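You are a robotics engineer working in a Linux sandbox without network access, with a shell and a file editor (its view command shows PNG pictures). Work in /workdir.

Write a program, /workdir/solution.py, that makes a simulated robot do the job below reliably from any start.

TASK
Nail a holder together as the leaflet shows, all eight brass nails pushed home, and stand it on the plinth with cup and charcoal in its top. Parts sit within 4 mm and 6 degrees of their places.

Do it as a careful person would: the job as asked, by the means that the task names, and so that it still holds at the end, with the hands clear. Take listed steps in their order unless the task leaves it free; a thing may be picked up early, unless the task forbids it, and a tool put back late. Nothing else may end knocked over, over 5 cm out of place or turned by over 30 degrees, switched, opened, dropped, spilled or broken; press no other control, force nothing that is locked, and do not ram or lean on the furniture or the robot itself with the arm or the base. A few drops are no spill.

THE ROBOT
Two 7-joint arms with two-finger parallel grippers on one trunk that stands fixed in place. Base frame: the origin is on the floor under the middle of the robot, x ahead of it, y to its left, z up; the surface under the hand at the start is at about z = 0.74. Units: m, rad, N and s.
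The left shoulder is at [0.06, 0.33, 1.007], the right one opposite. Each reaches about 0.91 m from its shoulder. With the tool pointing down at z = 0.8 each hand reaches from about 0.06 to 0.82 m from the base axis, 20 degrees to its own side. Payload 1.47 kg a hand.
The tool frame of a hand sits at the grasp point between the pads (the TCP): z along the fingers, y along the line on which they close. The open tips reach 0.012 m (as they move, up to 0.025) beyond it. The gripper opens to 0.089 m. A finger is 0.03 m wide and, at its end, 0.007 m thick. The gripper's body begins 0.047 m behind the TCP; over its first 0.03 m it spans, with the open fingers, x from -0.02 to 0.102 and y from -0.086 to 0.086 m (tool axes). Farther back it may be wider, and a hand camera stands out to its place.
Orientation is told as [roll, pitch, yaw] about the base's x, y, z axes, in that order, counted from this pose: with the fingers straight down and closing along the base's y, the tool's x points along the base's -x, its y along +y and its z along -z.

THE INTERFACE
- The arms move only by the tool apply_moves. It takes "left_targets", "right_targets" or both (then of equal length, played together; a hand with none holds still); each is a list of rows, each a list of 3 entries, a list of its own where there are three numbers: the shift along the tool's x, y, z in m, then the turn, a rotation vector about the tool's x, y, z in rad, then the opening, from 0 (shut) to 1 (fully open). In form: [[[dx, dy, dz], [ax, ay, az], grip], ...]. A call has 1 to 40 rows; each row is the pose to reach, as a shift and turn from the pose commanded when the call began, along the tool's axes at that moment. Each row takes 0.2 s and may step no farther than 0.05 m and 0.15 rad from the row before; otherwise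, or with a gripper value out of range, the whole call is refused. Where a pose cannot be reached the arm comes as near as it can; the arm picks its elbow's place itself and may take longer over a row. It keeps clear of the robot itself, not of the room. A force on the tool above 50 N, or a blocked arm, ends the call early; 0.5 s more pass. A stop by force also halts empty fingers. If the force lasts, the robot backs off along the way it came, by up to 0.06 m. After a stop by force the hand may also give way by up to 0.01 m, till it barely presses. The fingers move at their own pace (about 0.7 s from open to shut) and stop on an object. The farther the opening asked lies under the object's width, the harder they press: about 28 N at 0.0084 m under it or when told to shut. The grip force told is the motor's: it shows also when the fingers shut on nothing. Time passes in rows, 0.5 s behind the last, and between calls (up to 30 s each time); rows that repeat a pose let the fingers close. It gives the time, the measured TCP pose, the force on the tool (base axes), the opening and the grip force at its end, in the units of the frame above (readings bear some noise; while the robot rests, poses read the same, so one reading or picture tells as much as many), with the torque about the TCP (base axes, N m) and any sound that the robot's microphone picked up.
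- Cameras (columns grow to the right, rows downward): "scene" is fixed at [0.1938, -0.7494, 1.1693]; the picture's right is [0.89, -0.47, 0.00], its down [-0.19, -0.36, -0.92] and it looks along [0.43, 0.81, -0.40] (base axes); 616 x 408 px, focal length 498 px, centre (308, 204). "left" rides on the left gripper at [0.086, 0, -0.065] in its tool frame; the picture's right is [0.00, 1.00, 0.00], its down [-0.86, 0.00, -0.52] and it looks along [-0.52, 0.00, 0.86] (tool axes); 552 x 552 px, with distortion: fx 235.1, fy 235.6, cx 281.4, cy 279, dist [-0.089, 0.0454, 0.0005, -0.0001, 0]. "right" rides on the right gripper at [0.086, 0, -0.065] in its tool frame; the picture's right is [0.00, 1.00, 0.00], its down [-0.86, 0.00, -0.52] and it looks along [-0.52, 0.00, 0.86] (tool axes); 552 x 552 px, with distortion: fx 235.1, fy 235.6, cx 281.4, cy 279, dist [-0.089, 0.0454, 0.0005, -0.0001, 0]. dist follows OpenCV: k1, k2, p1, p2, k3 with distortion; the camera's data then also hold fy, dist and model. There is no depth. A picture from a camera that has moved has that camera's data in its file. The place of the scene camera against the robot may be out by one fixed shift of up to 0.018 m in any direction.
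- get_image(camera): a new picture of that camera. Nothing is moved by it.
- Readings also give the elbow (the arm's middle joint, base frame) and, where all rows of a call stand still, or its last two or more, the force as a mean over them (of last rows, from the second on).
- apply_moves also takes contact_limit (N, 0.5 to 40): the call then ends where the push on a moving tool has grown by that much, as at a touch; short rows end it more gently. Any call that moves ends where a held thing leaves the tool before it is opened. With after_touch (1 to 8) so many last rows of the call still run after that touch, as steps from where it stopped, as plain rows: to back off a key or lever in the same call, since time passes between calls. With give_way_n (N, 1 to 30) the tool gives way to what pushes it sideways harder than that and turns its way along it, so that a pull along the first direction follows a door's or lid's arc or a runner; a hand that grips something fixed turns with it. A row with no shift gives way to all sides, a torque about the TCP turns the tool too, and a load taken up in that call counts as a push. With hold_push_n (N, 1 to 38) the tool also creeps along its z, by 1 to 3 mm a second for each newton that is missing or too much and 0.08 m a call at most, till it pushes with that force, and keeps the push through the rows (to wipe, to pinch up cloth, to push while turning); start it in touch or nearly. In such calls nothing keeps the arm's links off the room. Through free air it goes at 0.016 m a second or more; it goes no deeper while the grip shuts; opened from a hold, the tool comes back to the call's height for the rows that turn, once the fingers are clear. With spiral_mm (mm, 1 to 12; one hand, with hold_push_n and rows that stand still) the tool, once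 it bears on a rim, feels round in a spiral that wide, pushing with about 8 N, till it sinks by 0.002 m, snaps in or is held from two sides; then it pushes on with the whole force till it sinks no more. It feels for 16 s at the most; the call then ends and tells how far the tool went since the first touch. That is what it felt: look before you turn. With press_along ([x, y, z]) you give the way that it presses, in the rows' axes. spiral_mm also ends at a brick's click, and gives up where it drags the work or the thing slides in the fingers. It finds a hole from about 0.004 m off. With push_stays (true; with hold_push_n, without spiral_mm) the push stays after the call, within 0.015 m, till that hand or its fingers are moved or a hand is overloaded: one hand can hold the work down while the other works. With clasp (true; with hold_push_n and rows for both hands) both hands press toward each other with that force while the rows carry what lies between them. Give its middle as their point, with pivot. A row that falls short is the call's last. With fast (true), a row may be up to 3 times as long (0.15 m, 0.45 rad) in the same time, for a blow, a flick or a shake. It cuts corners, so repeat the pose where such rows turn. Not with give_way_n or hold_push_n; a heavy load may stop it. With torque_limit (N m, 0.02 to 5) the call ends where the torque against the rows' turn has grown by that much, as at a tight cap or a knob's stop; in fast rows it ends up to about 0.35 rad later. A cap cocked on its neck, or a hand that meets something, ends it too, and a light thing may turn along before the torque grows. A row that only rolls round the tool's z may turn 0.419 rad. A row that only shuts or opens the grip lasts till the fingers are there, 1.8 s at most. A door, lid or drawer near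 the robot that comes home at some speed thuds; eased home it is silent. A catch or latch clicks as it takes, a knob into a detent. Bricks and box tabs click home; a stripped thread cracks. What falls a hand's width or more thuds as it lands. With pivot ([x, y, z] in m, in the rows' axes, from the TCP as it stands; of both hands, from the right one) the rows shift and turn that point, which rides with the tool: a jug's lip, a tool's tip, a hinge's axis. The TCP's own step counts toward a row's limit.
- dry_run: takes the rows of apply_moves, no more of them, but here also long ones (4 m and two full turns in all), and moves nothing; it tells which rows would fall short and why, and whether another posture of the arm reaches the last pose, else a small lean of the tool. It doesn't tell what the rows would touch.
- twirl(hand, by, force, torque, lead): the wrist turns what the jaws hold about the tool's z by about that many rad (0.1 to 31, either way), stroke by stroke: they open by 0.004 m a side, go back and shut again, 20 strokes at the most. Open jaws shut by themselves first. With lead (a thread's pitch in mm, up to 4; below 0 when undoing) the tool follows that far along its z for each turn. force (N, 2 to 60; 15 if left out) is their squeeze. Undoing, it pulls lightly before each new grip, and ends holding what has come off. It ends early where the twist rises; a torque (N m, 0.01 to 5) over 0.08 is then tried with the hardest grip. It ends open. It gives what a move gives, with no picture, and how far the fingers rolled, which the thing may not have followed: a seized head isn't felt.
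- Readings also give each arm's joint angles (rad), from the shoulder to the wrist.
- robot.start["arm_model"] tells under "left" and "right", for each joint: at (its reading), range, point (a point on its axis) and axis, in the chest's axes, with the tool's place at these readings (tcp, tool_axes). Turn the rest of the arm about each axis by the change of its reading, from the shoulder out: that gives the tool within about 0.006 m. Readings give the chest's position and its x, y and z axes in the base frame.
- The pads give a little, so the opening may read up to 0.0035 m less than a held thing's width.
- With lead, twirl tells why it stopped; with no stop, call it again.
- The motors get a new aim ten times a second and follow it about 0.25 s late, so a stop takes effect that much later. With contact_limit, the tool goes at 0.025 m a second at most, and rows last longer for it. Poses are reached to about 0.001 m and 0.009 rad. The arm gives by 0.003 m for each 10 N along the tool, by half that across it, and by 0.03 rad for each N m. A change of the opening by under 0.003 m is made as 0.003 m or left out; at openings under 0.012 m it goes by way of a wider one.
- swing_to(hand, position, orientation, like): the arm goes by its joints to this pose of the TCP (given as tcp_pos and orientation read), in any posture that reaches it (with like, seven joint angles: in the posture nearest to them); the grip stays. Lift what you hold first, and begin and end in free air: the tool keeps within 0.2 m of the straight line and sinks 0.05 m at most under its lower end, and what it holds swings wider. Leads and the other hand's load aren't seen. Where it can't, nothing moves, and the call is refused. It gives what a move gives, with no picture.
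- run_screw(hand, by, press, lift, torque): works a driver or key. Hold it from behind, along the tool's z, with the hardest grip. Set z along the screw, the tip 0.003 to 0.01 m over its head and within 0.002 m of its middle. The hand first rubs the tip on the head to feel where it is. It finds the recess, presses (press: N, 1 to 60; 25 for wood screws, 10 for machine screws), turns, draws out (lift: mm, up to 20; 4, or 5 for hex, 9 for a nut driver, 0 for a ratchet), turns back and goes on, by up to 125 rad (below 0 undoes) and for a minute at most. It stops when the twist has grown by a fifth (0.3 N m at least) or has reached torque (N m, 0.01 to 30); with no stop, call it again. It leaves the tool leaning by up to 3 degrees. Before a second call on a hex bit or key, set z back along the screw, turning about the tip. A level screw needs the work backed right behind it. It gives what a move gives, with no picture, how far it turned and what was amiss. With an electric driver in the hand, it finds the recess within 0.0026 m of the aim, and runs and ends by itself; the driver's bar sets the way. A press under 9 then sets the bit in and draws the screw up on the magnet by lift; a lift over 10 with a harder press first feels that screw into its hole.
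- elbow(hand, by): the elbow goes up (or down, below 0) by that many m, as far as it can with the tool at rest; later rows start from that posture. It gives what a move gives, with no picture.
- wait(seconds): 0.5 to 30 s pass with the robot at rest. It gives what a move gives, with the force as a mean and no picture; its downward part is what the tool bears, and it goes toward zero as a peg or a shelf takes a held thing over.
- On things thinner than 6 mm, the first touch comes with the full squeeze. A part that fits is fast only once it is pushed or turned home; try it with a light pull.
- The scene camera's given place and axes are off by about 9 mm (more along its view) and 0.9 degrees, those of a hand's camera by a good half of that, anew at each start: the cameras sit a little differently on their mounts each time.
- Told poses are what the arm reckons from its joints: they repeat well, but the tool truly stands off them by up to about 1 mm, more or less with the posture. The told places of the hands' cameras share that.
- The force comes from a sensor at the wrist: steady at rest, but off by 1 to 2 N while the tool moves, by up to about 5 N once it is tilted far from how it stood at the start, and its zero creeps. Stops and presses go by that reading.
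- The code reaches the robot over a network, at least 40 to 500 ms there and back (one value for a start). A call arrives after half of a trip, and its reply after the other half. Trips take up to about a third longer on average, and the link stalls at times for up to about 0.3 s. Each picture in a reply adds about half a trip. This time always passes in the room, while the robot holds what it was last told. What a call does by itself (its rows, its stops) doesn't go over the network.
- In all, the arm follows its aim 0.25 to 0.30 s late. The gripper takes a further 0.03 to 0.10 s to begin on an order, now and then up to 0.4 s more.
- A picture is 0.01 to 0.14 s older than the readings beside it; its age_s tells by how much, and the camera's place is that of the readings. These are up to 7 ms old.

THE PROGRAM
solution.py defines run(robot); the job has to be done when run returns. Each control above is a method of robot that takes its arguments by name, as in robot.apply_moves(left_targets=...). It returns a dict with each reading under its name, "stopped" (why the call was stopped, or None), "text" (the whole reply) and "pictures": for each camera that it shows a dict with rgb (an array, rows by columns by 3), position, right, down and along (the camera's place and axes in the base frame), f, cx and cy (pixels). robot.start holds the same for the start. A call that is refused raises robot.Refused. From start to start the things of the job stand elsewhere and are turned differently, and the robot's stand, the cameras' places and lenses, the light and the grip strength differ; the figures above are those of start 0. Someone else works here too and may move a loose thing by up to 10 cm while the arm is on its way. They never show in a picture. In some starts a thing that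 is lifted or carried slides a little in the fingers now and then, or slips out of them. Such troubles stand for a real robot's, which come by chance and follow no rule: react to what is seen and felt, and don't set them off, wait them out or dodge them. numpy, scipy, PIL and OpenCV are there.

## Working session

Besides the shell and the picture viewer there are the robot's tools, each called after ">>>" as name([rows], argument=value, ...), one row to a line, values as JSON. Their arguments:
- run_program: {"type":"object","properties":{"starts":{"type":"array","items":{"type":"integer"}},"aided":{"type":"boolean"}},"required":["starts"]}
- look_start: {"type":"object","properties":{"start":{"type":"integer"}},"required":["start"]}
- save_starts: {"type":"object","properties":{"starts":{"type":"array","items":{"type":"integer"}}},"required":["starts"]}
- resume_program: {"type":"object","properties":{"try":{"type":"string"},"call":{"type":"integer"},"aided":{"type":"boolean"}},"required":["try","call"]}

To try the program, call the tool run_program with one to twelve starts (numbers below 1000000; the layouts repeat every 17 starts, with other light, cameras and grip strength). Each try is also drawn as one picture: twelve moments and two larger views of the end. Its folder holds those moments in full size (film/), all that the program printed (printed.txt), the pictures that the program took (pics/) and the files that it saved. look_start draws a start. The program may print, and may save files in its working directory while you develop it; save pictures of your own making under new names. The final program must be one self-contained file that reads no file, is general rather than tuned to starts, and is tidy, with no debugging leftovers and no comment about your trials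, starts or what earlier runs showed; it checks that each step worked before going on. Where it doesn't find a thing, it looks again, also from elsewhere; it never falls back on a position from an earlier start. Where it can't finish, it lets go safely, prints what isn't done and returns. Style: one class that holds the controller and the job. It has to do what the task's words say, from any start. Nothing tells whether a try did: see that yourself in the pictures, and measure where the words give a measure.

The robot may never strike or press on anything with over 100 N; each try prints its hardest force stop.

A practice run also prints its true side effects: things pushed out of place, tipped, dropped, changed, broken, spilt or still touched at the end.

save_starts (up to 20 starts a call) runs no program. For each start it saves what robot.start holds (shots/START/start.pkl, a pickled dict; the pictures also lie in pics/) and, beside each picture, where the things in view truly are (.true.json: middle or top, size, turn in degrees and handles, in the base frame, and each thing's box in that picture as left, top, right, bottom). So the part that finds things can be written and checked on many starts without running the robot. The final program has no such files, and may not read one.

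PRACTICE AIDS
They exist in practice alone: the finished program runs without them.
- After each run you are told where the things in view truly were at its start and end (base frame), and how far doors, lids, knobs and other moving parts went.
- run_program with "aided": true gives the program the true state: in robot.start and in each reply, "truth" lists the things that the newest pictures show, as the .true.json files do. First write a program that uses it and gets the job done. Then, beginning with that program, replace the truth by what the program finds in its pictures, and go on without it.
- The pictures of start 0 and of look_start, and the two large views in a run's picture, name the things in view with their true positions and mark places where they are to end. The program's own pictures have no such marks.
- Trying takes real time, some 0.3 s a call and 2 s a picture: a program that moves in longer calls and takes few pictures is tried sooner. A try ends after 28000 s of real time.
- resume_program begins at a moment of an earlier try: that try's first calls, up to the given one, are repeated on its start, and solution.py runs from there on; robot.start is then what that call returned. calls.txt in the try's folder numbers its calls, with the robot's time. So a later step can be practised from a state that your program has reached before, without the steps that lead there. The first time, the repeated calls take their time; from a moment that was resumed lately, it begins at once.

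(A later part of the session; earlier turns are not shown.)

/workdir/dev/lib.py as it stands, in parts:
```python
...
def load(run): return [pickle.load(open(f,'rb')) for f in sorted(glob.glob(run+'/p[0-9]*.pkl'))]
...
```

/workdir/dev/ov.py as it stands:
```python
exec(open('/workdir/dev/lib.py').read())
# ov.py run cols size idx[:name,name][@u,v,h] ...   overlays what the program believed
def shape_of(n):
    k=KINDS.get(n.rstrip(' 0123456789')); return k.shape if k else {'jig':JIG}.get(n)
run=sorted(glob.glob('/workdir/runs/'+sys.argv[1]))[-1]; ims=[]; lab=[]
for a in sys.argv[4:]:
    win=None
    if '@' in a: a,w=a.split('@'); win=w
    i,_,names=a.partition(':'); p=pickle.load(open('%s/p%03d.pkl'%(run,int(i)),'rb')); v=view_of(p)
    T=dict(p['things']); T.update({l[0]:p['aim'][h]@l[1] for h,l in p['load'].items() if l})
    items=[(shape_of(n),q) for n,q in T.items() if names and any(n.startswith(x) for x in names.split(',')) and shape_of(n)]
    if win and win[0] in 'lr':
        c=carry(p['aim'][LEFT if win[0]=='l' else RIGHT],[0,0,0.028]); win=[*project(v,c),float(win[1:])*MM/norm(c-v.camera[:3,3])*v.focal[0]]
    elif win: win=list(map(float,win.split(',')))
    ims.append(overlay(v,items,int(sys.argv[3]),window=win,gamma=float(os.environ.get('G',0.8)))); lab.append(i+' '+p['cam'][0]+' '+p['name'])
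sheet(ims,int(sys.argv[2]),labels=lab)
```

>>> run_program(starts=[18,24,27,30], aided=true)

```text
start 18: the program ran to its end; ended at 520 s after 273 calls; force stops 0; side effects: hj nail1 is still touched; picture: runs/023_start18/film.png
truly, at the start (base frame, m): small plinth middle [0.607, -0.075, 0.76], turned -90.0 degrees; drilled side panel middle [0.441, 0.482, 0.78], turned -88.0 degrees; drilled side panel middle [0.393, 0.481, 0.78], turned -88.0 degrees; drilled keyhole panel middle [0.702, 0.436, 0.764], turned -152.0 degrees; drilled keyhole panel middle [0.642, 0.546, 0.764], turned -152.0 degrees; tin cup middle [0.574, -0.222, 0.76], turned 88.0 degrees; charcoal tablet middle [0.461, -0.274, 0.748], turned -50.0 degrees; brass dome nail middle [0.4, 0.079, 0.744], turned -108.0 degrees; brass dome nail middle [0.522, -0.311, 0.744], turned 138.0 degrees; brass dome nail middle [0.524, -0.069, 0.744], turned -119.0 degrees; brass dome nail middle [0.389, -0.226, 0.744], turned -62.0 degrees; brass dome nail middle [0.393, 0.031, 0.744], turned -4.0 degrees; brass dome nail middle [0.468, 0.051, 0.744], turned -33.0 degrees; nail block middle [0.462, -0.12, 0.746], turned -90.0 degrees; leaflet middle [0.798, 0.123, 0.873], turned -91.0 degrees; slotted block middle [0.417, 0.481, 0.754], turned -88.0 degrees
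truly, at the end (base frame, m): small plinth middle [0.607, -0.075, 0.76], turned -90.0 degrees; drilled side panel middle [0.583, 0.283, 0.802], turned -175.0 degrees; drilled keyhole panel middle [0.702, 0.437, 0.764], turned -152.0 degrees; drilled keyhole panel middle [0.584, 0.245, 0.834], turned 180.0 degrees; tin cup middle [0.574, -0.222, 0.76], turned 88.0 degrees; charcoal tablet middle [0.461, -0.274, 0.748], turned -50.0 degrees; brass dome nail middle [0.414, 0.103, 0.751], turned 69.0 degrees; brass dome nail middle [0.42, -0.3, 0.933], turned 22.0 degrees; brass dome nail middle [0.522, -0.311, 0.744], turned 138.0 degrees; brass dome nail middle [0.524, -0.069, 0.744], turned -119.0 degrees; brass dome nail middle [0.389, -0.226, 0.744], turned -62.0 degrees; brass dome nail middle [0.644, -0.007, 0.744], turned 178.0 degrees; brass dome nail middle [0.393, 0.031, 0.744], turned -4.0 degrees; brass dome nail middle [0.468, 0.051, 0.744], turned -33.0 degrees; nail block middle [0.462, -0.12, 0.746], turned -90.0 degrees; slotted block middle [0.417, 0.481, 0.754], turned -88.0 degrees
truly, parts that move: light switch turns from -8 (shut) to 8 (open) degrees: 8 at the start, 8 to 8 on the way, 8 at the end
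T#116 a nail leans too much in the fingers
T#148 a nail leans too much in the fingers
T#176 a nail leans too much in the fingers
T#243 a nail leans too much in the fingers
T#271 a nail leans too much in the fingers
Stopped because a nail leans too much in the fingers. Not done: push nail 1 home in keyhole panel 1; push nail 2 home in keyhole panel 1; push nail 3 home in keyhole panel 1; push nail 4 home in keyhole panel 1; turn it over into bay B; lay keyhole panel 2 on; push nail 1 home in keyhole panel 2; push nail 2 home in keyhole panel 2; push nail 3 home in keyhole panel 2; push nail 4 home in keyhole panel 2; stand the holder on the plinth; hang the cup in the holder; lay the charcoal in the cup
real 522 cpu 100

start 24: the program ran to its end; ended at 594 s after 274 calls; force stops 0; side effects: hj nail7 is still touched; picture: runs/023_start24/film.png
truly, at the start (base frame, m): small plinth middle [0.554, -0.366, 0.76], turned 125.0 degrees; drilled side panel middle [0.335, 0.212, 0.78], turned -90.0 degrees; drilled side panel middle [0.287, 0.211, 0.78], turned -90.0 degrees; drilled keyhole panel middle [0.531, 0.297, 0.764], turned -179.0 degrees; drilled keyhole panel middle [0.529, 0.422, 0.764], turned -179.0 degrees; tin cup middle [0.31, -0.447, 0.76], turned -51.0 degrees; charcoal tablet middle [0.305, -0.149, 0.748], turned -34.0 degrees; brass dome nail middle [0.333, -0.028, 0.744], turned 120.0 degrees; brass dome nail middle [0.444, -0.348, 0.744], turned -159.0 degrees; brass dome nail middle [0.434, -0.407, 0.744], turned 148.0 degrees; brass dome nail middle [0.282, -0.205, 0.744], turned 149.0 degrees; brass dome nail middle [0.459, -0.247, 0.744], turned 76.0 degrees; brass dome nail middle [0.346, 0.036, 0.744],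 turned -70.0 degrees; brass dome nail middle [0.504, -0.27, 0.744], turned 52.0 degrees; leaflet middle [0.697, -0.001, 0.873], turned -90.0 degrees; nail block middle [0.362, -0.27, 0.746], turned -90.0 degrees
truly, at the end (base frame, m): small plinth middle [0.554, -0.366, 0.76], turned 125.0 degrees; drilled side panel middle [0.483, 0.133, 0.802], turned -175.0 degrees; drilled side panel middle [0.483, 0.057, 0.802], turned 176.0 degrees; drilled keyhole panel middle [0.531, 0.297, 0.764], turned -179.0 degrees; drilled keyhole panel middle [0.484, 0.095, 0.834], turned 180.0 degrees; tin cup middle [0.31, -0.447, 0.76], turned -51.0 degrees; charcoal tablet middle [0.305, -0.149, 0.748], turned -34.0 degrees; brass dome nail middle [0.522, -0.189, 0.751], turned -26.0 degrees; brass dome nail middle [0.444, -0.348, 0.744], turned -159.0 degrees; brass dome nail middle [0.434, -0.407, 0.744], turned 148.0 degrees; brass dome nail middle [0.282, -0.205, 0.744], turned 149.0 degrees; brass dome nail middle [0.459, -0.247, 0.744], turned 76.0 degrees; brass dome nail middle [0.557, -0.265, 0.744], turned -73.0 degrees; brass dome nail middle [0.391, -0.442, 0.962], turned 141.0 degrees; panel rest middle [0.53, 0.357, 0.75], turned -89.0 degrees; slotted block middle [0.31, 0.212, 0.754], turned -90.0 degrees
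T#119 a nail leans too much in the fingers
T#147 a nail leans too much in the fingers
T#175 a nail leans too much in the fingers
T#240 a nail leans too much in the fingers
T#270 a nail leans too much in the fingers
Stopped because a nail leans too much in the fingers. Not done: push nail 1 home in keyhole panel 1; push nail 2 home in keyhole panel 1; push nail 3 home in keyhole panel 1; push nail 4 home in keyhole panel 1; turn it over into bay B; lay keyhole panel 2 on; push nail 1 home in keyhole panel 2; push nail 2 home in keyhole panel 2; push nail 3 home in keyhole panel 2; push nail 4 home in keyhole panel 2; stand the holder on the plinth; hang the cup in the holder; lay the charcoal in the cup
real 575 cpu 114

start 27: the program ran to its end; ended at 647 s after 297 calls; force stops 0; side effects: hj nail1 is still touched; picture: runs/023_start27/film.png
truly, at the start (base frame, m): small plinth middle [0.576, -0.227, 0.76], turned -96.0 degrees; drilled side panel middle [0.47, 0.322, 0.78], turned -98.0 degrees; drilled side panel middle [0.423, 0.328, 0.78], turned -98.0 degrees; drilled keyhole panel middle [0.628, 0.295, 0.764], turned -169.0 degrees; drilled keyhole panel middle [0.603, 0.417, 0.764], turned -169.0 degrees; tin cup middle [0.566, -0.368, 0.76], turned -112.0 degrees; charcoal tablet middle [0.413, -0.065, 0.748], turned 28.0 degrees; brass dome nail middle [0.555, -0.468, 0.744], turned -173.0 degrees; brass dome nail middle [0.641, -0.38, 0.744], turned -63.0 degrees; brass dome nail middle [0.683, -0.445, 0.744], turned 176.0 degrees; brass dome nail middle [0.673, -0.289, 0.744], turned -168.0 degrees; brass dome nail middle [0.42, -0.01, 0.744], turned 172.0 degrees; slotted block middle [0.447, 0.325, 0.754], turned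 -98.0 degrees; nail block middle [0.462, -0.27, 0.746], turned -90.0 degrees; panel rest middle [0.616, 0.353, 0.75], turned -79.0 degrees; leaflet middle [0.796, -0.01, 0.873], turned -90.0 degrees
truly, at the end (base frame, m): small plinth middle [0.576, -0.227, 0.76], turned -96.0 degrees; drilled side panel middle [0.583, 0.133, 0.802], turned -175.0 degrees; drilled side panel middle [0.583, 0.057, 0.802], turned 175.0 degrees; drilled keyhole panel middle [0.628, 0.295, 0.764], turned -169.0 degrees; drilled keyhole panel middle [0.583, 0.095, 0.834], turned -180.0 degrees; tin cup middle [0.566, -0.368, 0.76], turned -112.0 degrees; charcoal tablet middle [0.413, -0.065, 0.748], turned 28.0 degrees; brass dome nail middle [0.555, -0.468, 0.744], turned -173.0 degrees; brass dome nail middle [0.42, -0.302, 0.933], turned -131.0 degrees; brass dome nail middle [0.683, -0.445, 0.744], turned 176.0 degrees; brass dome nail middle [0.672, -0.254, 0.744], turned 98.0 degrees; brass dome nail middle [0.673, -0.289, 0.744], turned -168.0 degrees; brass dome nail middle [0.412, 0.019, 0.751], turned -71.0 degrees; brass dome nail middle [0.713, -0.279, 0.744], turned 76.0 degrees; slotted block middle [0.446, 0.325, 0.754], turned -98.0 degrees; nail block middle [0.462, -0.27, 0.746], turned -90.0 degrees
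T#116 a nail leans too much in the fingers
T#149 a nail leans too much in the fingers
T#179 a nail leans too much in the fingers
T#259 a nail leans too much in the fingers
T#293 a nail leans too much in the fingers
Stopped because a nail leans too much in the fingers. Not done: push nail 1 home in keyhole panel 1; push nail 2 home in keyhole panel 1; push nail 3 home in keyhole panel 1; push nail 4 home in keyhole panel 1; turn it over into bay B; lay keyhole panel 2 on; push nail 1 home in keyhole panel 2; push nail 2 home in keyhole panel 2; push nail 3 home in keyhole panel 2; push nail 4 home in keyhole panel 2; stand the holder on the plinth; hang the cup in the holder; lay the charcoal in the cup
real 619 cpu 117

start 30: the program ran to its end; ended at 146 s after 71 calls; force stops 0; side effects: none; picture: runs/023_start30/film.png
truly, at the start (base frame, m): small plinth middle [0.615, -0.002, 0.76], turned -100.0 degrees; drilled side panel middle [0.464, 0.499, 0.78], turned -87.0 degrees; drilled side panel middle [0.416, 0.496, 0.78], turned -87.0 degrees; drilled keyhole panel middle [0.59, 0.445, 0.764], turned -178.0 degrees; drilled keyhole panel middle [0.586, 0.57, 0.764], turned -178.0 degrees; tin cup middle [0.614, -0.116, 0.76], turned -180.0 degrees; charcoal tablet middle [0.764, -0.184, 0.748], turned 31.0 degrees; brass dome nail middle [0.436, 0.034, 0.744], turned -126.0 degrees; brass dome nail middle [0.41, -0.071, 0.744], turned -61.0 degrees; brass dome nail middle [0.374, -0.158, 0.744], turned 139.0 degrees; nail block middle [0.462, -0.07, 0.746], turned -90.0 degrees; slotted block middle [0.44, 0.498, 0.754], turned -87.0 degrees; leaflet middle [0.79, 0.203, 0.873], turned -89.0 degrees
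truly, at the end (base frame, m): small plinth middle [0.615, -0.002, 0.76], turned -100.0 degrees; drilled side panel middle [0.56, 0.119, 0.766], turned 145.0 degrees; drilled side panel middle [0.416, 0.496, 0.78], turned -87.0 degrees; drilled keyhole panel middle [0.59, 0.445, 0.764], turned -178.0 degrees; drilled keyhole panel middle [0.586, 0.57, 0.764], turned -178.0 degrees; tin cup middle [0.614, -0.116, 0.76], turned -180.0 degrees; charcoal tablet middle [0.764, -0.184, 0.748], turned 31.0 degrees; brass dome nail middle [0.533, -0.08, 0.744], turned 154.0 degrees; brass dome nail middle [0.41, -0.071, 0.744], turned -61.0 degrees; brass dome nail middle [0.438, 0.164, 0.744], turned 141.0 degrees; brass dome nail middle [0.514, 0.049, 0.744], turned -73.0 degrees; brass dome nail middle [0.374, -0.158, 0.744], turned 139.0 degrees; slotted block middle [0.44, 0.498, 0.754], turned -87.0 degrees; panel rest middle [0.588, 0.505, 0.75], turned -88.0 degrees; leaflet middle [0.79, 0.203, 0.873], turned -89.0 degrees; nail block middle [0.462, -0.07, 0.746], turned -90.0 degrees
T#38 the side panel 1 doesn't come to rest where it should
T#45 the side panel 1 doesn't come to rest where it should
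T#51 the side panel 1 doesn't come to rest where it should
T#57 the side panel 1 doesn't come to rest where it should
T#65 the side panel 1 doesn't come to rest where it should
Stopped because the side panel 1 doesn't come to rest where it should. Not done: stand side panel 1 in bay A; stand side panel 2 in bay A; lay keyhole panel 1 on; push nail 1 home in keyhole panel 1; push nail 2 home in keyhole panel 1; push nail 3 home in keyhole panel 1; push nail 4 home in keyhole panel 1; turn it over into bay B; lay keyhole panel 2 on; push nail 1 home in keyhole panel 2; push nail 2 home in keyhole panel 2; push nail 3 home in keyhole panel 2; push nail 4 home in keyhole panel 2; stand the holder on the plinth; hang the cup in the holder; lay the charcoal in the cup
real 202 cpu 49
```

```bash
cd /workdir && dev/L 023_start18 72 118 200; echo; dev/L 023_start30 26 45 200
```

```text
#72 149s move l <[559.1 244.9 865.4] [-0.2 3.9 -179.8]> e [-0.4 0.3 -0.2] F [-0.1 0 0.1] w 81.5 28.2
#73 153s move l <[559.7 244.7 844.2] [-0.1 4.3 -179.9]> e [0.2 0.1 6.1] F [-0.2 -0.1 0.4] w 81.5 28.3 stopped in row 12 (left hand): CONTACT
#74 153s move l <[559.7 244.8 844.4] [-0.2 3.6 -179.9]> e [0.2 0.2 0.2] F [-0.1 0.2 0.8] w 81.5 27.7
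#75 154s move l <[559.6 244.8 844.4] [-0.2 3.6 -179.9]> e [0.1 0.2 0.2] F [0 -0.1 0.4] w 88.9 0
#76 157s move l <[559.3 244.7 894.3] [-0.2 3.7 -179.9]> e [-0.2 0.1 0.1] F [0.3 -0.1 0.1] w 88.9 0
#77 157s pic 21 l place<persist
#77 157s base 0.7025 <[0.1 0.3 -0.1] [0 -0 0.2]>
#77 157s sits keyhole panel 1 0.8281 <[1 -0.2 0.1] [-0 0.1 -0.1]>
#77 157s === STATE 77 after lay keyhole panel 1 on
#77 157s === STEP push nail 1 home in keyhole panel 1
#77 157s fetch nail 7 right 0.1 g14 left 0.0 g1
#78 161s swing l <[399.5 450.1 990] [-0 -0.1 -134.9]> e [-0.5 0.1 0] F [0 0 0.3] w 88.9 0.1 q [-0.3 -0.4 -0 2.4 -0 1.2 0.5]
#79 164s swing r <[395.5 65.8 825.7] [0 -0 -108]> e [-0.3 0.4 0.2] F [-0.1 -0.1 -0.4] w 88.9 0.1 q [0.8 0.3 0 2 -0 0.8 -0.4]
#80 164s move r <[396 65.5 805.5] [0 -0.1 -108]> e [0.2 0.1 0] F [-0.1 0 -0.4] w 88.9 0
#81 164s pic 22 r take<fetch
#81 164s refit nail 7 0.9626 <[402.3 86.2 744.6] [63.4 89.9 -45.6]> by [-0.4754 -0.602 0.0666] [-0.037 -0.0368 -0.8139] True
#82 166s move r <[395.8 65.2 805.6] [0 -0.1 -108.9]> e [0.8 0.3 0] F [0 -0.2 -0.5] w 8 0.1
#83 170s move r <[395.4 65.2 764.7] [0 -0.1 -108.9]> e [0.4 0.3 2.6] F [-0.3 -0.6 0.1] w 8 0.1 stopped in row 10 (right hand): CONTACT
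#84 171s move r <[395.4 65.2 764.7] [0 -0.1 -108.9]> e [0.4 0.3 0] F [-0.2 -0.4 0] w 2.1 23.5
#85 173s move r <[395.7 65.3 806] [0 -0.1 -108.9]> e [0.7 0.4 0.4] F [-0.1 -0.1 -0.5] w 2.1 23.8
#86 176s move l <[399.7 450.4 989.6] [-0.1 -0.1 -135.1]> e [-0.3 0.4 -0.4] F [0 0.1 0.2] w 16.1 0.1
#87 178s swing r <[417.1 79 847.5] [-0.6 31 -85.9]> e [0.3 -0.7 0.2] F [0 -0.3 -0.2] w 2.1 23.9 q [0.8 0.3 -0 2.2 0.9 0.5 -1.7]
#88 180s swing r <[414.5 69.3 838.8] [20.3 43.1 -75.9]> e [0.5 0.1 0.5] F [-0.1 -0.7 -0.3] w 2.1 24 q [0.8 0.2 -0 2.3 1.9 0.4 -2.6]
#89 184s swing l <[472.7 155.3 943] [-45 -14.8 0.1]> e [0.1 -0.1 -0.5] F [1.7 -2.5 1] w 16.1 0.1 q [0.5 -0.2 -0.3 2.5 1.1 0.8 2.4]
#90 185s move l <[472.5 156.2 913.3] [-45.1 -14.8 0.1]> e [-0.1 0.8 -0.2] F [1.7 -2.6 1] w 16.1 0.1
#91 185s pic 23 l hand_over<fetch
#92 187s move l <[405.3 134.7 873.7] [-45 -14.7 0]> e [-0.1 0.4 -0.3] F [1.7 -2.8 1.1] w 16.1 0.1
#93 187s pic 24 l hand_over<fetch
#93 187s refit nail 7 0.8631 <[413.5 100.7 842.2] [159.3 42.8 75.4]> by [-0.4567 -0.0332 -2.4772] [-0 0 0] True
#94 188s move l <[404.7 135.7 876] [-44.7 -15.1 -0.1]> e [0.2 0.1 -0.2] F [1.9 -2.8 1] w 16.1 0
#95 191s move l <[409.7 115.1 855.6] [-44.7 -15.1 -0.1]> e [-0.1 -0.1 -0.7] F [1.7 -2.6 1] w 16.1 0
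#96 192s move l <[409.8 115.1 855.7] [-44.7 -15.1 -0.1]> e [0 -0.1 -0.6] F [1.8 -2.5 1.1] w 8.8 27.5
#97 193s move r <[414.4 69.4 838.7] [20.9 43.3 -75.5]> e [0.4 0.2 0.4] F [0.2 -0.4 -0.3] w 8 0.1
#98 194s move r <[401.5 19.1 885.3] [20.9 43.3 -75.5]> e [0.3 -0.6 -0.8] F [0 -0.6 -0.4] w 8 0
#99 198s swing r <[420.4 -170.8 960.6] [0.1 0.1 -45]> e [0.4 -0.8 0.6] F [-0.3 0 -0.6] w 8 0 q [0.4 -0.2 0 2.3 0 1.1 -1.9]
#100 200s swing l <[467.7 145.2 901] [-11.3 -36.1 -64.4]> e [-0.1 0.4 -0.7] F [1.4 -2.1 0.9] w 8.8 28.3 q [0.5 -0.1 -0.3 2.4 0.9 0.8 1.5]
#101 203s swing l <[531.5 218.2 905.3] [-0.3 3.6 -179.8]> e [0 0.5 0.5] F [0.1 -0.1 0.3] w 8.8 27.9 q [0.3 0.1 -0.1 2.1 -0 0.9 0.3]
#102 204s move l <[531.5 217.3 884.7] [0 3.5 -179.8]> e [0 -0.4 -0.1] F [-0.2 -0.6 0] w 8.8 27.8
#103 204s pic 25 l set_nail<nail
#103 204s refit nail 7 0.8144 <[534.1 217.1 864.7] [-176.5 -0.3 -89.8]> by [1.5468 0.2401 -0.0006] [-0.342 -0 -0] True
#104 208s move r <[420.3 -170.4 960.3] [0.1 0.1 -45]> e [0.3 -0.4 0.3] F [0 -0.2 -0.8] w 14 0
#105 209s move l <[531.1 218.2 904.2] [0 3.4 -179.7]> e [-0.4 0.5 -0.6] F [0.3 -0.1 0.2] w 8.8 27.8
#106 211s swing l <[502.8 182.5 945.6] [22.4 -25.8 -174.7]> e [-0.1 -0.3 0.3] F [0.5 -1 0.4] w 8.8 27.1 q [0 0.3 0.1 1.8 0.4 1.4 0.1]
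#107 213s swing l <[412 132.3 950.8] [89.7 -30.2 -179.8]> e [-0.2 -0.9 0.3] F [1.5 -5 2.1] w 8.8 27.9 q [-0.6 0.2 0.4 2.5 1.4 1.6 -0.6]
#108 217s swing r <[451.8 19.4 1015.3] [90 -59.8 0.3]> e [0.4 -0.2 0.3] F [0.1 -1 -0.8] w 14 0.1 q [0 0.1 0.2 2.3 1.8 1.4 1.2]
#109 217s pic 26 r hand_over<reseat
#110 219s move r <[413.6 49.7 949.8] [90.1 -59.9 0.2]> e [0 0.2 -0.4] F [0.3 -0.8 -0.5] w 14 0
#111 219s pic 27 r hand_over<reseat
#111 219s refit nail 7 0.9468 <[411.8 109.7 950.9] [100.3 -59.3 -10]> by [0.0416 1.5591 3.8002] [1.6054 -5.0592 -0.0251] True
#112 221s move r <[410.1 47.8 945.3] [99.6 -59.3 -9.3]> e [-0.5 0.5 0.1] F [0.4 -0.5 -0.6] w 14 0
#113 225s move r <[411 75.9 947.5] [99.6 -59.3 -9.3]> e [-0.1 -0.3 -0.3] F [0.7 -0.6 -0.6] w 14 0.1
#114 226s move r <[410.9 75.9 947.4] [100.2 -59.6 -9.8]> e [-0.2 -0.3 -0.4] F [-0.1 -0.6 0] w 2.1 24.4
#115 227s move l <[411.7 133.4 950.7] [89.8 -30 -180]> e [-0.5 0.2 0.2] F [1.4 -4.9 2.6] w 15.7 0.1
#116 228s move l <[412 203.3 950.7] [89.8 -30 -179.9]> e [-0.3 0.1 0] F [1.4 -5 2.6] w 15.7 0.2
#116 228s TROUBLE a nail leans too much in the fingers 
#116 228s === STATE 116 trouble
#117 232s swing r <[428.1 -52.5 998.3] [-10 -61.9 124.8]> e [-0.4 0.4 -0.3] F [0.1 -0.3 -0.7] w 2.1 24.1 q [0 0.1 0.2 2.1 1 1.4 0.8]
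#118 234s swing r <[419.4 -299.8 959.8] [0 -0.2 -180]> e [-0.6 0.2 -0.2] F [-0.4 0 -0.6] w 2.1 23.7 q [0 -0.4 0.1 2.4 0 1.1 0.1]
#118 234s fetch nail 7 right 0.0 g20 left 0.0 g1

#26 70s swing l <[464.4 496.8 854.3] [0 3.8 -86.6]> e [0.3 0.1 -0.4] F [-0.1 0 0.1] w 88.7 0.2 q [-0.4 0 0 2.3 -0.1 0.7 1.3]
#27 70s pic 13 l take<fetch
#27 70s refit side panel 1 0.8715 <[464.1 499.2 780.7] [-0.1 -3.6 93]> by [0.0466 0.2931 0.1841] [0.0396 -0.0848 -0.2382] 7
#28 71s move l <[464.6 497.1 854.6] [0 3.8 -87.1]> e [0.5 0.1 -0.3] F [-0.1 -0.1 0.1] w 23.9 0.1
#29 74s move l <[463.8 497.2 814.9] [0 3.8 -87.1]> e [-0.3 0.2 0] F [0.1 -0.3 0.3] w 23.9 0.1
#30 75s move l <[463.8 497.1 814.8] [0 3.8 -87.1]> e [-0.3 0.1 -0.1] F [0 -0.5 0.3] w 7.6 27.8
#31 78s move l <[464.3 496.9 855.3] [0 3.8 -87.1]> e [0.2 -0.1 0.4] F [-0.2 -0.1 -0.5] w 7.6 27.8
#32 79s move l <[464.2 496.6 860] [0 3.8 -87.1]> e [0.1 -0.4 0.1] F [-0.2 0 -0.1] w 7.6 27.6
#33 82s swing l <[583.6 331.9 941.2] [0.2 -0 -175.2]> e [0.3 -0.8 0.1] F [0.3 -0.2 0.2] w 7.6 28.1 q [-0 0.2 0 1.9 -0 1.1 0.1]
#34 82s move l <[583.6 333.3 927.1] [0.1 -0 -175.2]> e [0.3 0.6 1] F [0 -0.3 0.1] w 7.6 28.2
#35 82s pic 14 l place<persist
#35 82s refit side panel 1 0.8885 <[580.5 333.2 898.5] [-0.5 6.2 4.4]> by [-3.036 -0.2687 -5.5035] [-0.3262 -6.2258 0.4062] 24
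#35 82s base 0.7735 <[-0.5 0.6 0.6] [0 0 0.1]>
#36 84s move l <[582.5 333.3 917.2] [-0.4 6.3 -174.7]> e [-0.1 0.4 0.8] F [-0.2 0.2 0.1] w 7.6 27.8
#37 87s move l <[582.4 332.7 864.7] [-0.4 6.7 -174.7]> e [-0.2 -0.2 40.8] F [0.1 -0.3 0.6] w 7.6 27.8 stopped in row 4 (left hand): CONTACT
#38 88s move l <[582.7 333.1 915.8] [-0.6 6.1 -174.8]> e [0.1 0.2 -0.6] F [-0.2 -0.2 0.1] w 7.6 27.7
#38 88s TROUBLE the side panel 1 doesn't come to rest where it should 
#38 88s === STATE 38 trouble
#39 90s move l <[582.7 333 935.7] [-0.6 6.1 -174.8]> e [0.1 0.1 -0.7] F [0.1 0 -0.2] w 7.6 28
#40 92s swing r <[420.9 -299.5 959.4] [-0.1 -0.1 -134.8]> e [0.9 0.5 -0.6] F [0 -0.1 0.1] w 88.7 0 q [0.1 -0.4 -0 2.4 -0 1.1 -0.7]
#40 92s fetch side panel 1 left 0.0 g1 left 0.0 g1
#41 94s move l <[583.3 331.9 921.1] [-0.6 6.1 -174.8]> e [0.1 -0.4 0.3] F [-0.1 0 0.3] w 7.6 28.2
#42 94s pic 15 l place<persist
#42 94s refit side panel 1 0.599 <[579.7 331.6 891.3] [0.2 1 4.9]> by [-3.5751 0.5302 0.6252] [-0.0021 -0.8429 -0.1082] 16
#42 94s base 0.7507 <[-0.6 0.4 0.5] [0 0 0.1]>
#43 95s move l <[585.3 333.5 917.7] [-0.2 7.1 -174.7]> e [-0 0.1 0.3] F [-0.3 0.3 0.1] w 7.6 28.2
#44 99s move l <[585.4 333.2 865.3] [-0.2 7.2 -174.8]> e [0.1 -0.2 40.4] F [-1.1 -0.5 1.1] w 7.6 28 stopped in row 4 (left hand): CONTACT
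#45 100s move l <[585 333.2 917] [-0.2 7 -174.7]> e [-0.3 -0.2 -0.4] F [-0.1 0 0.2] w 7.6 27.9
#45 100s TROUBLE the side panel 1 doesn't come to rest where it should 
#45 100s === STATE 45 trouble
```

```bash
cd /workdir && python3 dev/ov.py 023_start30 3 520 13 14 15 && cat > dev/tr.py <<'EOF'
import pickle,sys
run=sys.argv[1]; key=sys.argv[2]
for i in sys.argv[3:]:
    p=pickle.load(open('/workdir/runs/%s/p%03d.pkl'%(run,int(i)),'rb'))
    print(i,[{k:v for k,v in t.items() if k not in('box','name','handles')} for t in p['truth'] or [] if key in t['name']])
EOF
python3 dev/tr.py 023_start30 side 13 14 15 16 17; dev/L 023_start30 46 71 170 | grep -v swing;  dev/L 023_start18 33 42 170
```

```text
13 [{'centre': [0.464, 0.499, 0.78], 'size': [0.152, 0.066, 0.008], 'yaw': -87.0, 'tilt': 90, 'foot_top_z': [0.743, 0.818]}, {'centre': [0.416, 0.496, 0.78], 'size': [0.152, 0.066, 0.008], 'yaw': -87.0, 'tilt': 90, 'foot_top_z': [0.743, 0.818]}]
14 [{'centre': [0.584, 0.333, 0.892], 'size': [0.152, 0.066, 0.008], 'yaw': -175.0, 'tilt': 91, 'foot_top_z': [0.859, 0.925]}, {'centre': [0.416, 0.496, 0.78], 'size': [0.152, 0.066, 0.008], 'yaw': -87.0, 'tilt': 90, 'foot_top_z': [0.743, 0.818]}]
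15 [{'centre': [0.59, 0.333, 0.891], 'size': [0.152, 0.066, 0.008], 'yaw': -175.0, 'tilt': 89, 'foot_top_z': [0.825, 0.958]}, {'centre': [0.416, 0.496, 0.78], 'size': [0.152, 0.066, 0.008], 'yaw': -87.0, 'tilt': 90, 'foot_top_z': [0.743, 0.818]}]
16 [{'centre': [0.594, 0.334, 0.892], 'size': [0.152, 0.066, 0.008], 'yaw': -175.0, 'tilt': 90, 'foot_top_z': [0.825, 0.96]}, {'centre': [0.416, 0.496, 0.78], 'size': [0.152, 0.066, 0.008], 'yaw': -87.0, 'tilt': 90, 'foot_top_z': [0.743, 0.818]}]
17 [{'centre': [0.592, 0.333, 0.883], 'size': [0.152, 0.066, 0.008], 'yaw': -175.0, 'tilt': 90, 'foot_top_z': [0.823, 0.942]}, {'centre': [0.416, 0.496, 0.78], 'size': [0.152, 0.066, 0.008], 'yaw': -87.0, 'tilt': 90, 'foot_top_z': [0.743, 0.818]}]
#46 101s move l <[585.4 333.3 936.9] [-0.2 7.1 -174.7]> e [0.1 -0.1 -0.5] F [-0.1 -0.1 -0.3] w 7.6 27.3
#46 101s fetch side panel 1 left 0.0 g1 left 0.0 g1
#47 103s move l <[586.6 333.4 921.7] [-0.2 7.1 -174.7]> e [0.4 0.4 -0.2] F [0.1 0.1 -0.1] w 7.6 27.2
#48 103s pic 16 l place<persist
#48 103s refit side panel 1 0.6193 <[583.9 332.9 893.2] [-0.1 0.1 4.8]> by [0.4663 0.0444 -1.2668] [0.0011 -0.1072 0.1628] 15
#48 103s base 0.7568 <[-0.5 0.3 0.5] [0 0 0.2]>
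#49 104s move l <[585 333.6 915.6] [-0.2 7.1 -174.7]> e [-0 0.2 -0.4] F [0.2 -0.3 0] w 7.6 28.3
#50 107s move l <[585.5 333.2 865.2] [-0.2 7.1 -174.8]> e [0.5 -0.2 41.7] F [-1.2 -0.2 1.2] w 7.6 28.1 stopped in row 4 (left hand): CONTACT
#51 108s move l <[585.4 333.5 915.6] [-0.2 7 -174.7]> e [0.4 0.1 -0.4] F [-0.1 -0.2 -0.2] w 7.6 27.7
#51 108s TROUBLE the side panel 1 doesn't come to rest where it should 
#51 108s === STATE 51 trouble
#52 110s move l <[584.7 333.7 935.8] [-0.2 7.1 -174.7]> e [-0.3 0.3 -0.2] F [0.4 0 -0.1] w 7.6 27.9
#52 110s aside side panel 1 left 0 1
#56 120s move l <[466.3 -250.6 828.3] [0.1 7.1 140.5]> e [1.3 1.1 55.3] F [-0.4 -0.1 0.7] w 7.6 28.1 stopped in row 9 (left hand): CONTACT
#57 122s move l <[465.3 -251.8 832] [0 7.2 140.5]> e [0.3 -0.1 -0] F [0.1 -0.3 -0.3] w 7.6 27.6
#57 122s TROUBLE the side panel 1 doesn't come to rest where it should 
#57 122s === STATE 57 trouble
#59 126s fetch side panel 1 left 0.0 g1 left 0.2 g1
#61 130s move l <[585.6 332.8 920.2] [-0.2 7 -174.6]> e [-0.2 -0.3 -0.4] F [0.1 -0.4 -0.3] w 7.6 28.1
#62 130s pic 17 l place<persist
#62 130s refit side panel 1 0.6934 <[582 332.3 909.8] [0.1 2.8 5.7]> by [1.3703 -0.072 -18.0938] [0.3592 -2.6146 -0.6604] 24
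#62 130s base 0.7805 <[-0.3 0.4 0.4] [0 0 0.2]>
#63 132s move l <[585.7 333.1 899.1] [-0.1 9.9 -175.3]> e [0 -0.4 1.1] F [-0.3 -0.5 0.3] w 7.6 27.8
#64 134s move l <[585.6 333.1 872.1] [-0.1 10.3 -175.3]> e [-0.1 -0.4 66.6] F [-0.1 -0.1 0.4] w 7.6 27.8 stopped in row 2 (left hand): CONTACT
#65 135s move l <[585.4 333.7 897.7] [-0.3 9.8 -175.3]> e [-0.3 0.2 -0.3] F [-0.2 0 -0.2] w 7.6 28
#65 135s TROUBLE the side panel 1 doesn't come to rest where it should 
#65 135s === STATE 65 trouble
#65 135s aside side panel 1 left 0 1
#67 140s move l <[585.5 333 918.1] [-0.3 9.8 -175.3]> e [-0.2 -0.5 0.1] F [0 -0.2 -0.1] w 7.6 27.8
#70 144s wait l <[532.2 121.4 896.9] [1.5 8.1 135.7]> e [0 0 0] F [0 -0.2 0.3] w 0 22.7
#33 83s swing l <[583.9 282.2 941.9] [0 0.2 -175.3]> e [0.2 -0.1 0.6] F [0 0.1 -0.3] w 7.7 27.9 q [0.1 0.2 0 1.9 -0 1.1 0.2]
#34 84s move l <[583.6 281.7 926.7] [0 0.2 -175.2]> e [-0.1 -0.6 0.4] F [0 0.1 0] w 7.7 27.6
#35 84s pic 14 l place<persist
#35 84s refit side panel 1 0.9144 <[584.6 282.2 892.7] [-0.2 -0.9 4.4]> by [1.0847 -0.4066 -0.2439] [-0.1868 0.6881 0.3664] 24
#35 84s base 0.7028 <[0 0.3 -0.1] [0 0 0.2]>
#36 85s move l <[582.3 282.1 921.4] [-0.2 -0.5 -174.7]> e [-0.4 0.2 0.4] F [0.2 -0.1 -0.3] w 7.7 28
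#37 91s move l <[582.8 282.4 836.1] [-0.3 -0.3 -174.8]> e [0.1 0.5 7.6] F [-0.4 0.5 0.8] w 7.7 28.2 stopped in row 14 (left hand): CONTACT
#38 92s move l <[582.4 282.4 836.5] [-0.1 -0.5 -174.9]> e [-0.3 0.5 0.4] F [0.5 1.6 1] w 7.7 28.1
#39 93s move l <[582.6 282.1 835.9] [-0.1 -0.5 -174.9]> e [-0.1 0.2 -0.2] F [0 0.2 0] w 23.4 0.1
#40 96s move l <[582.4 282 886.4] [-0.1 -0.5 -174.9]> e [-0.3 0.1 0.3] F [0.1 0.2 0.1] w 24.1 0.1
#41 97s move l <[582.2 281.9 886.2] [-0.1 -0.5 -174.9]> e [-0.5 -0 0.1] F [0.2 0.1 0.2] w 88.6 0.1
#42 97s pic 15 l place<persist
#42 97s base 0.6598 <[0.2 0.1 0] [0.1 0 0.2]>
#42 97s sits side panel 1 0.8125 <[-0.1 -0.4 0.5] [-0.2 -0 -0.1]>
#42 97s === STATE 42 after stand side panel 1 in bay A
#42 97s === STEP stand side panel 2 in bay A
#42 97s fetch side panel 2 left 0.4 g1 left 0.0 g1
```

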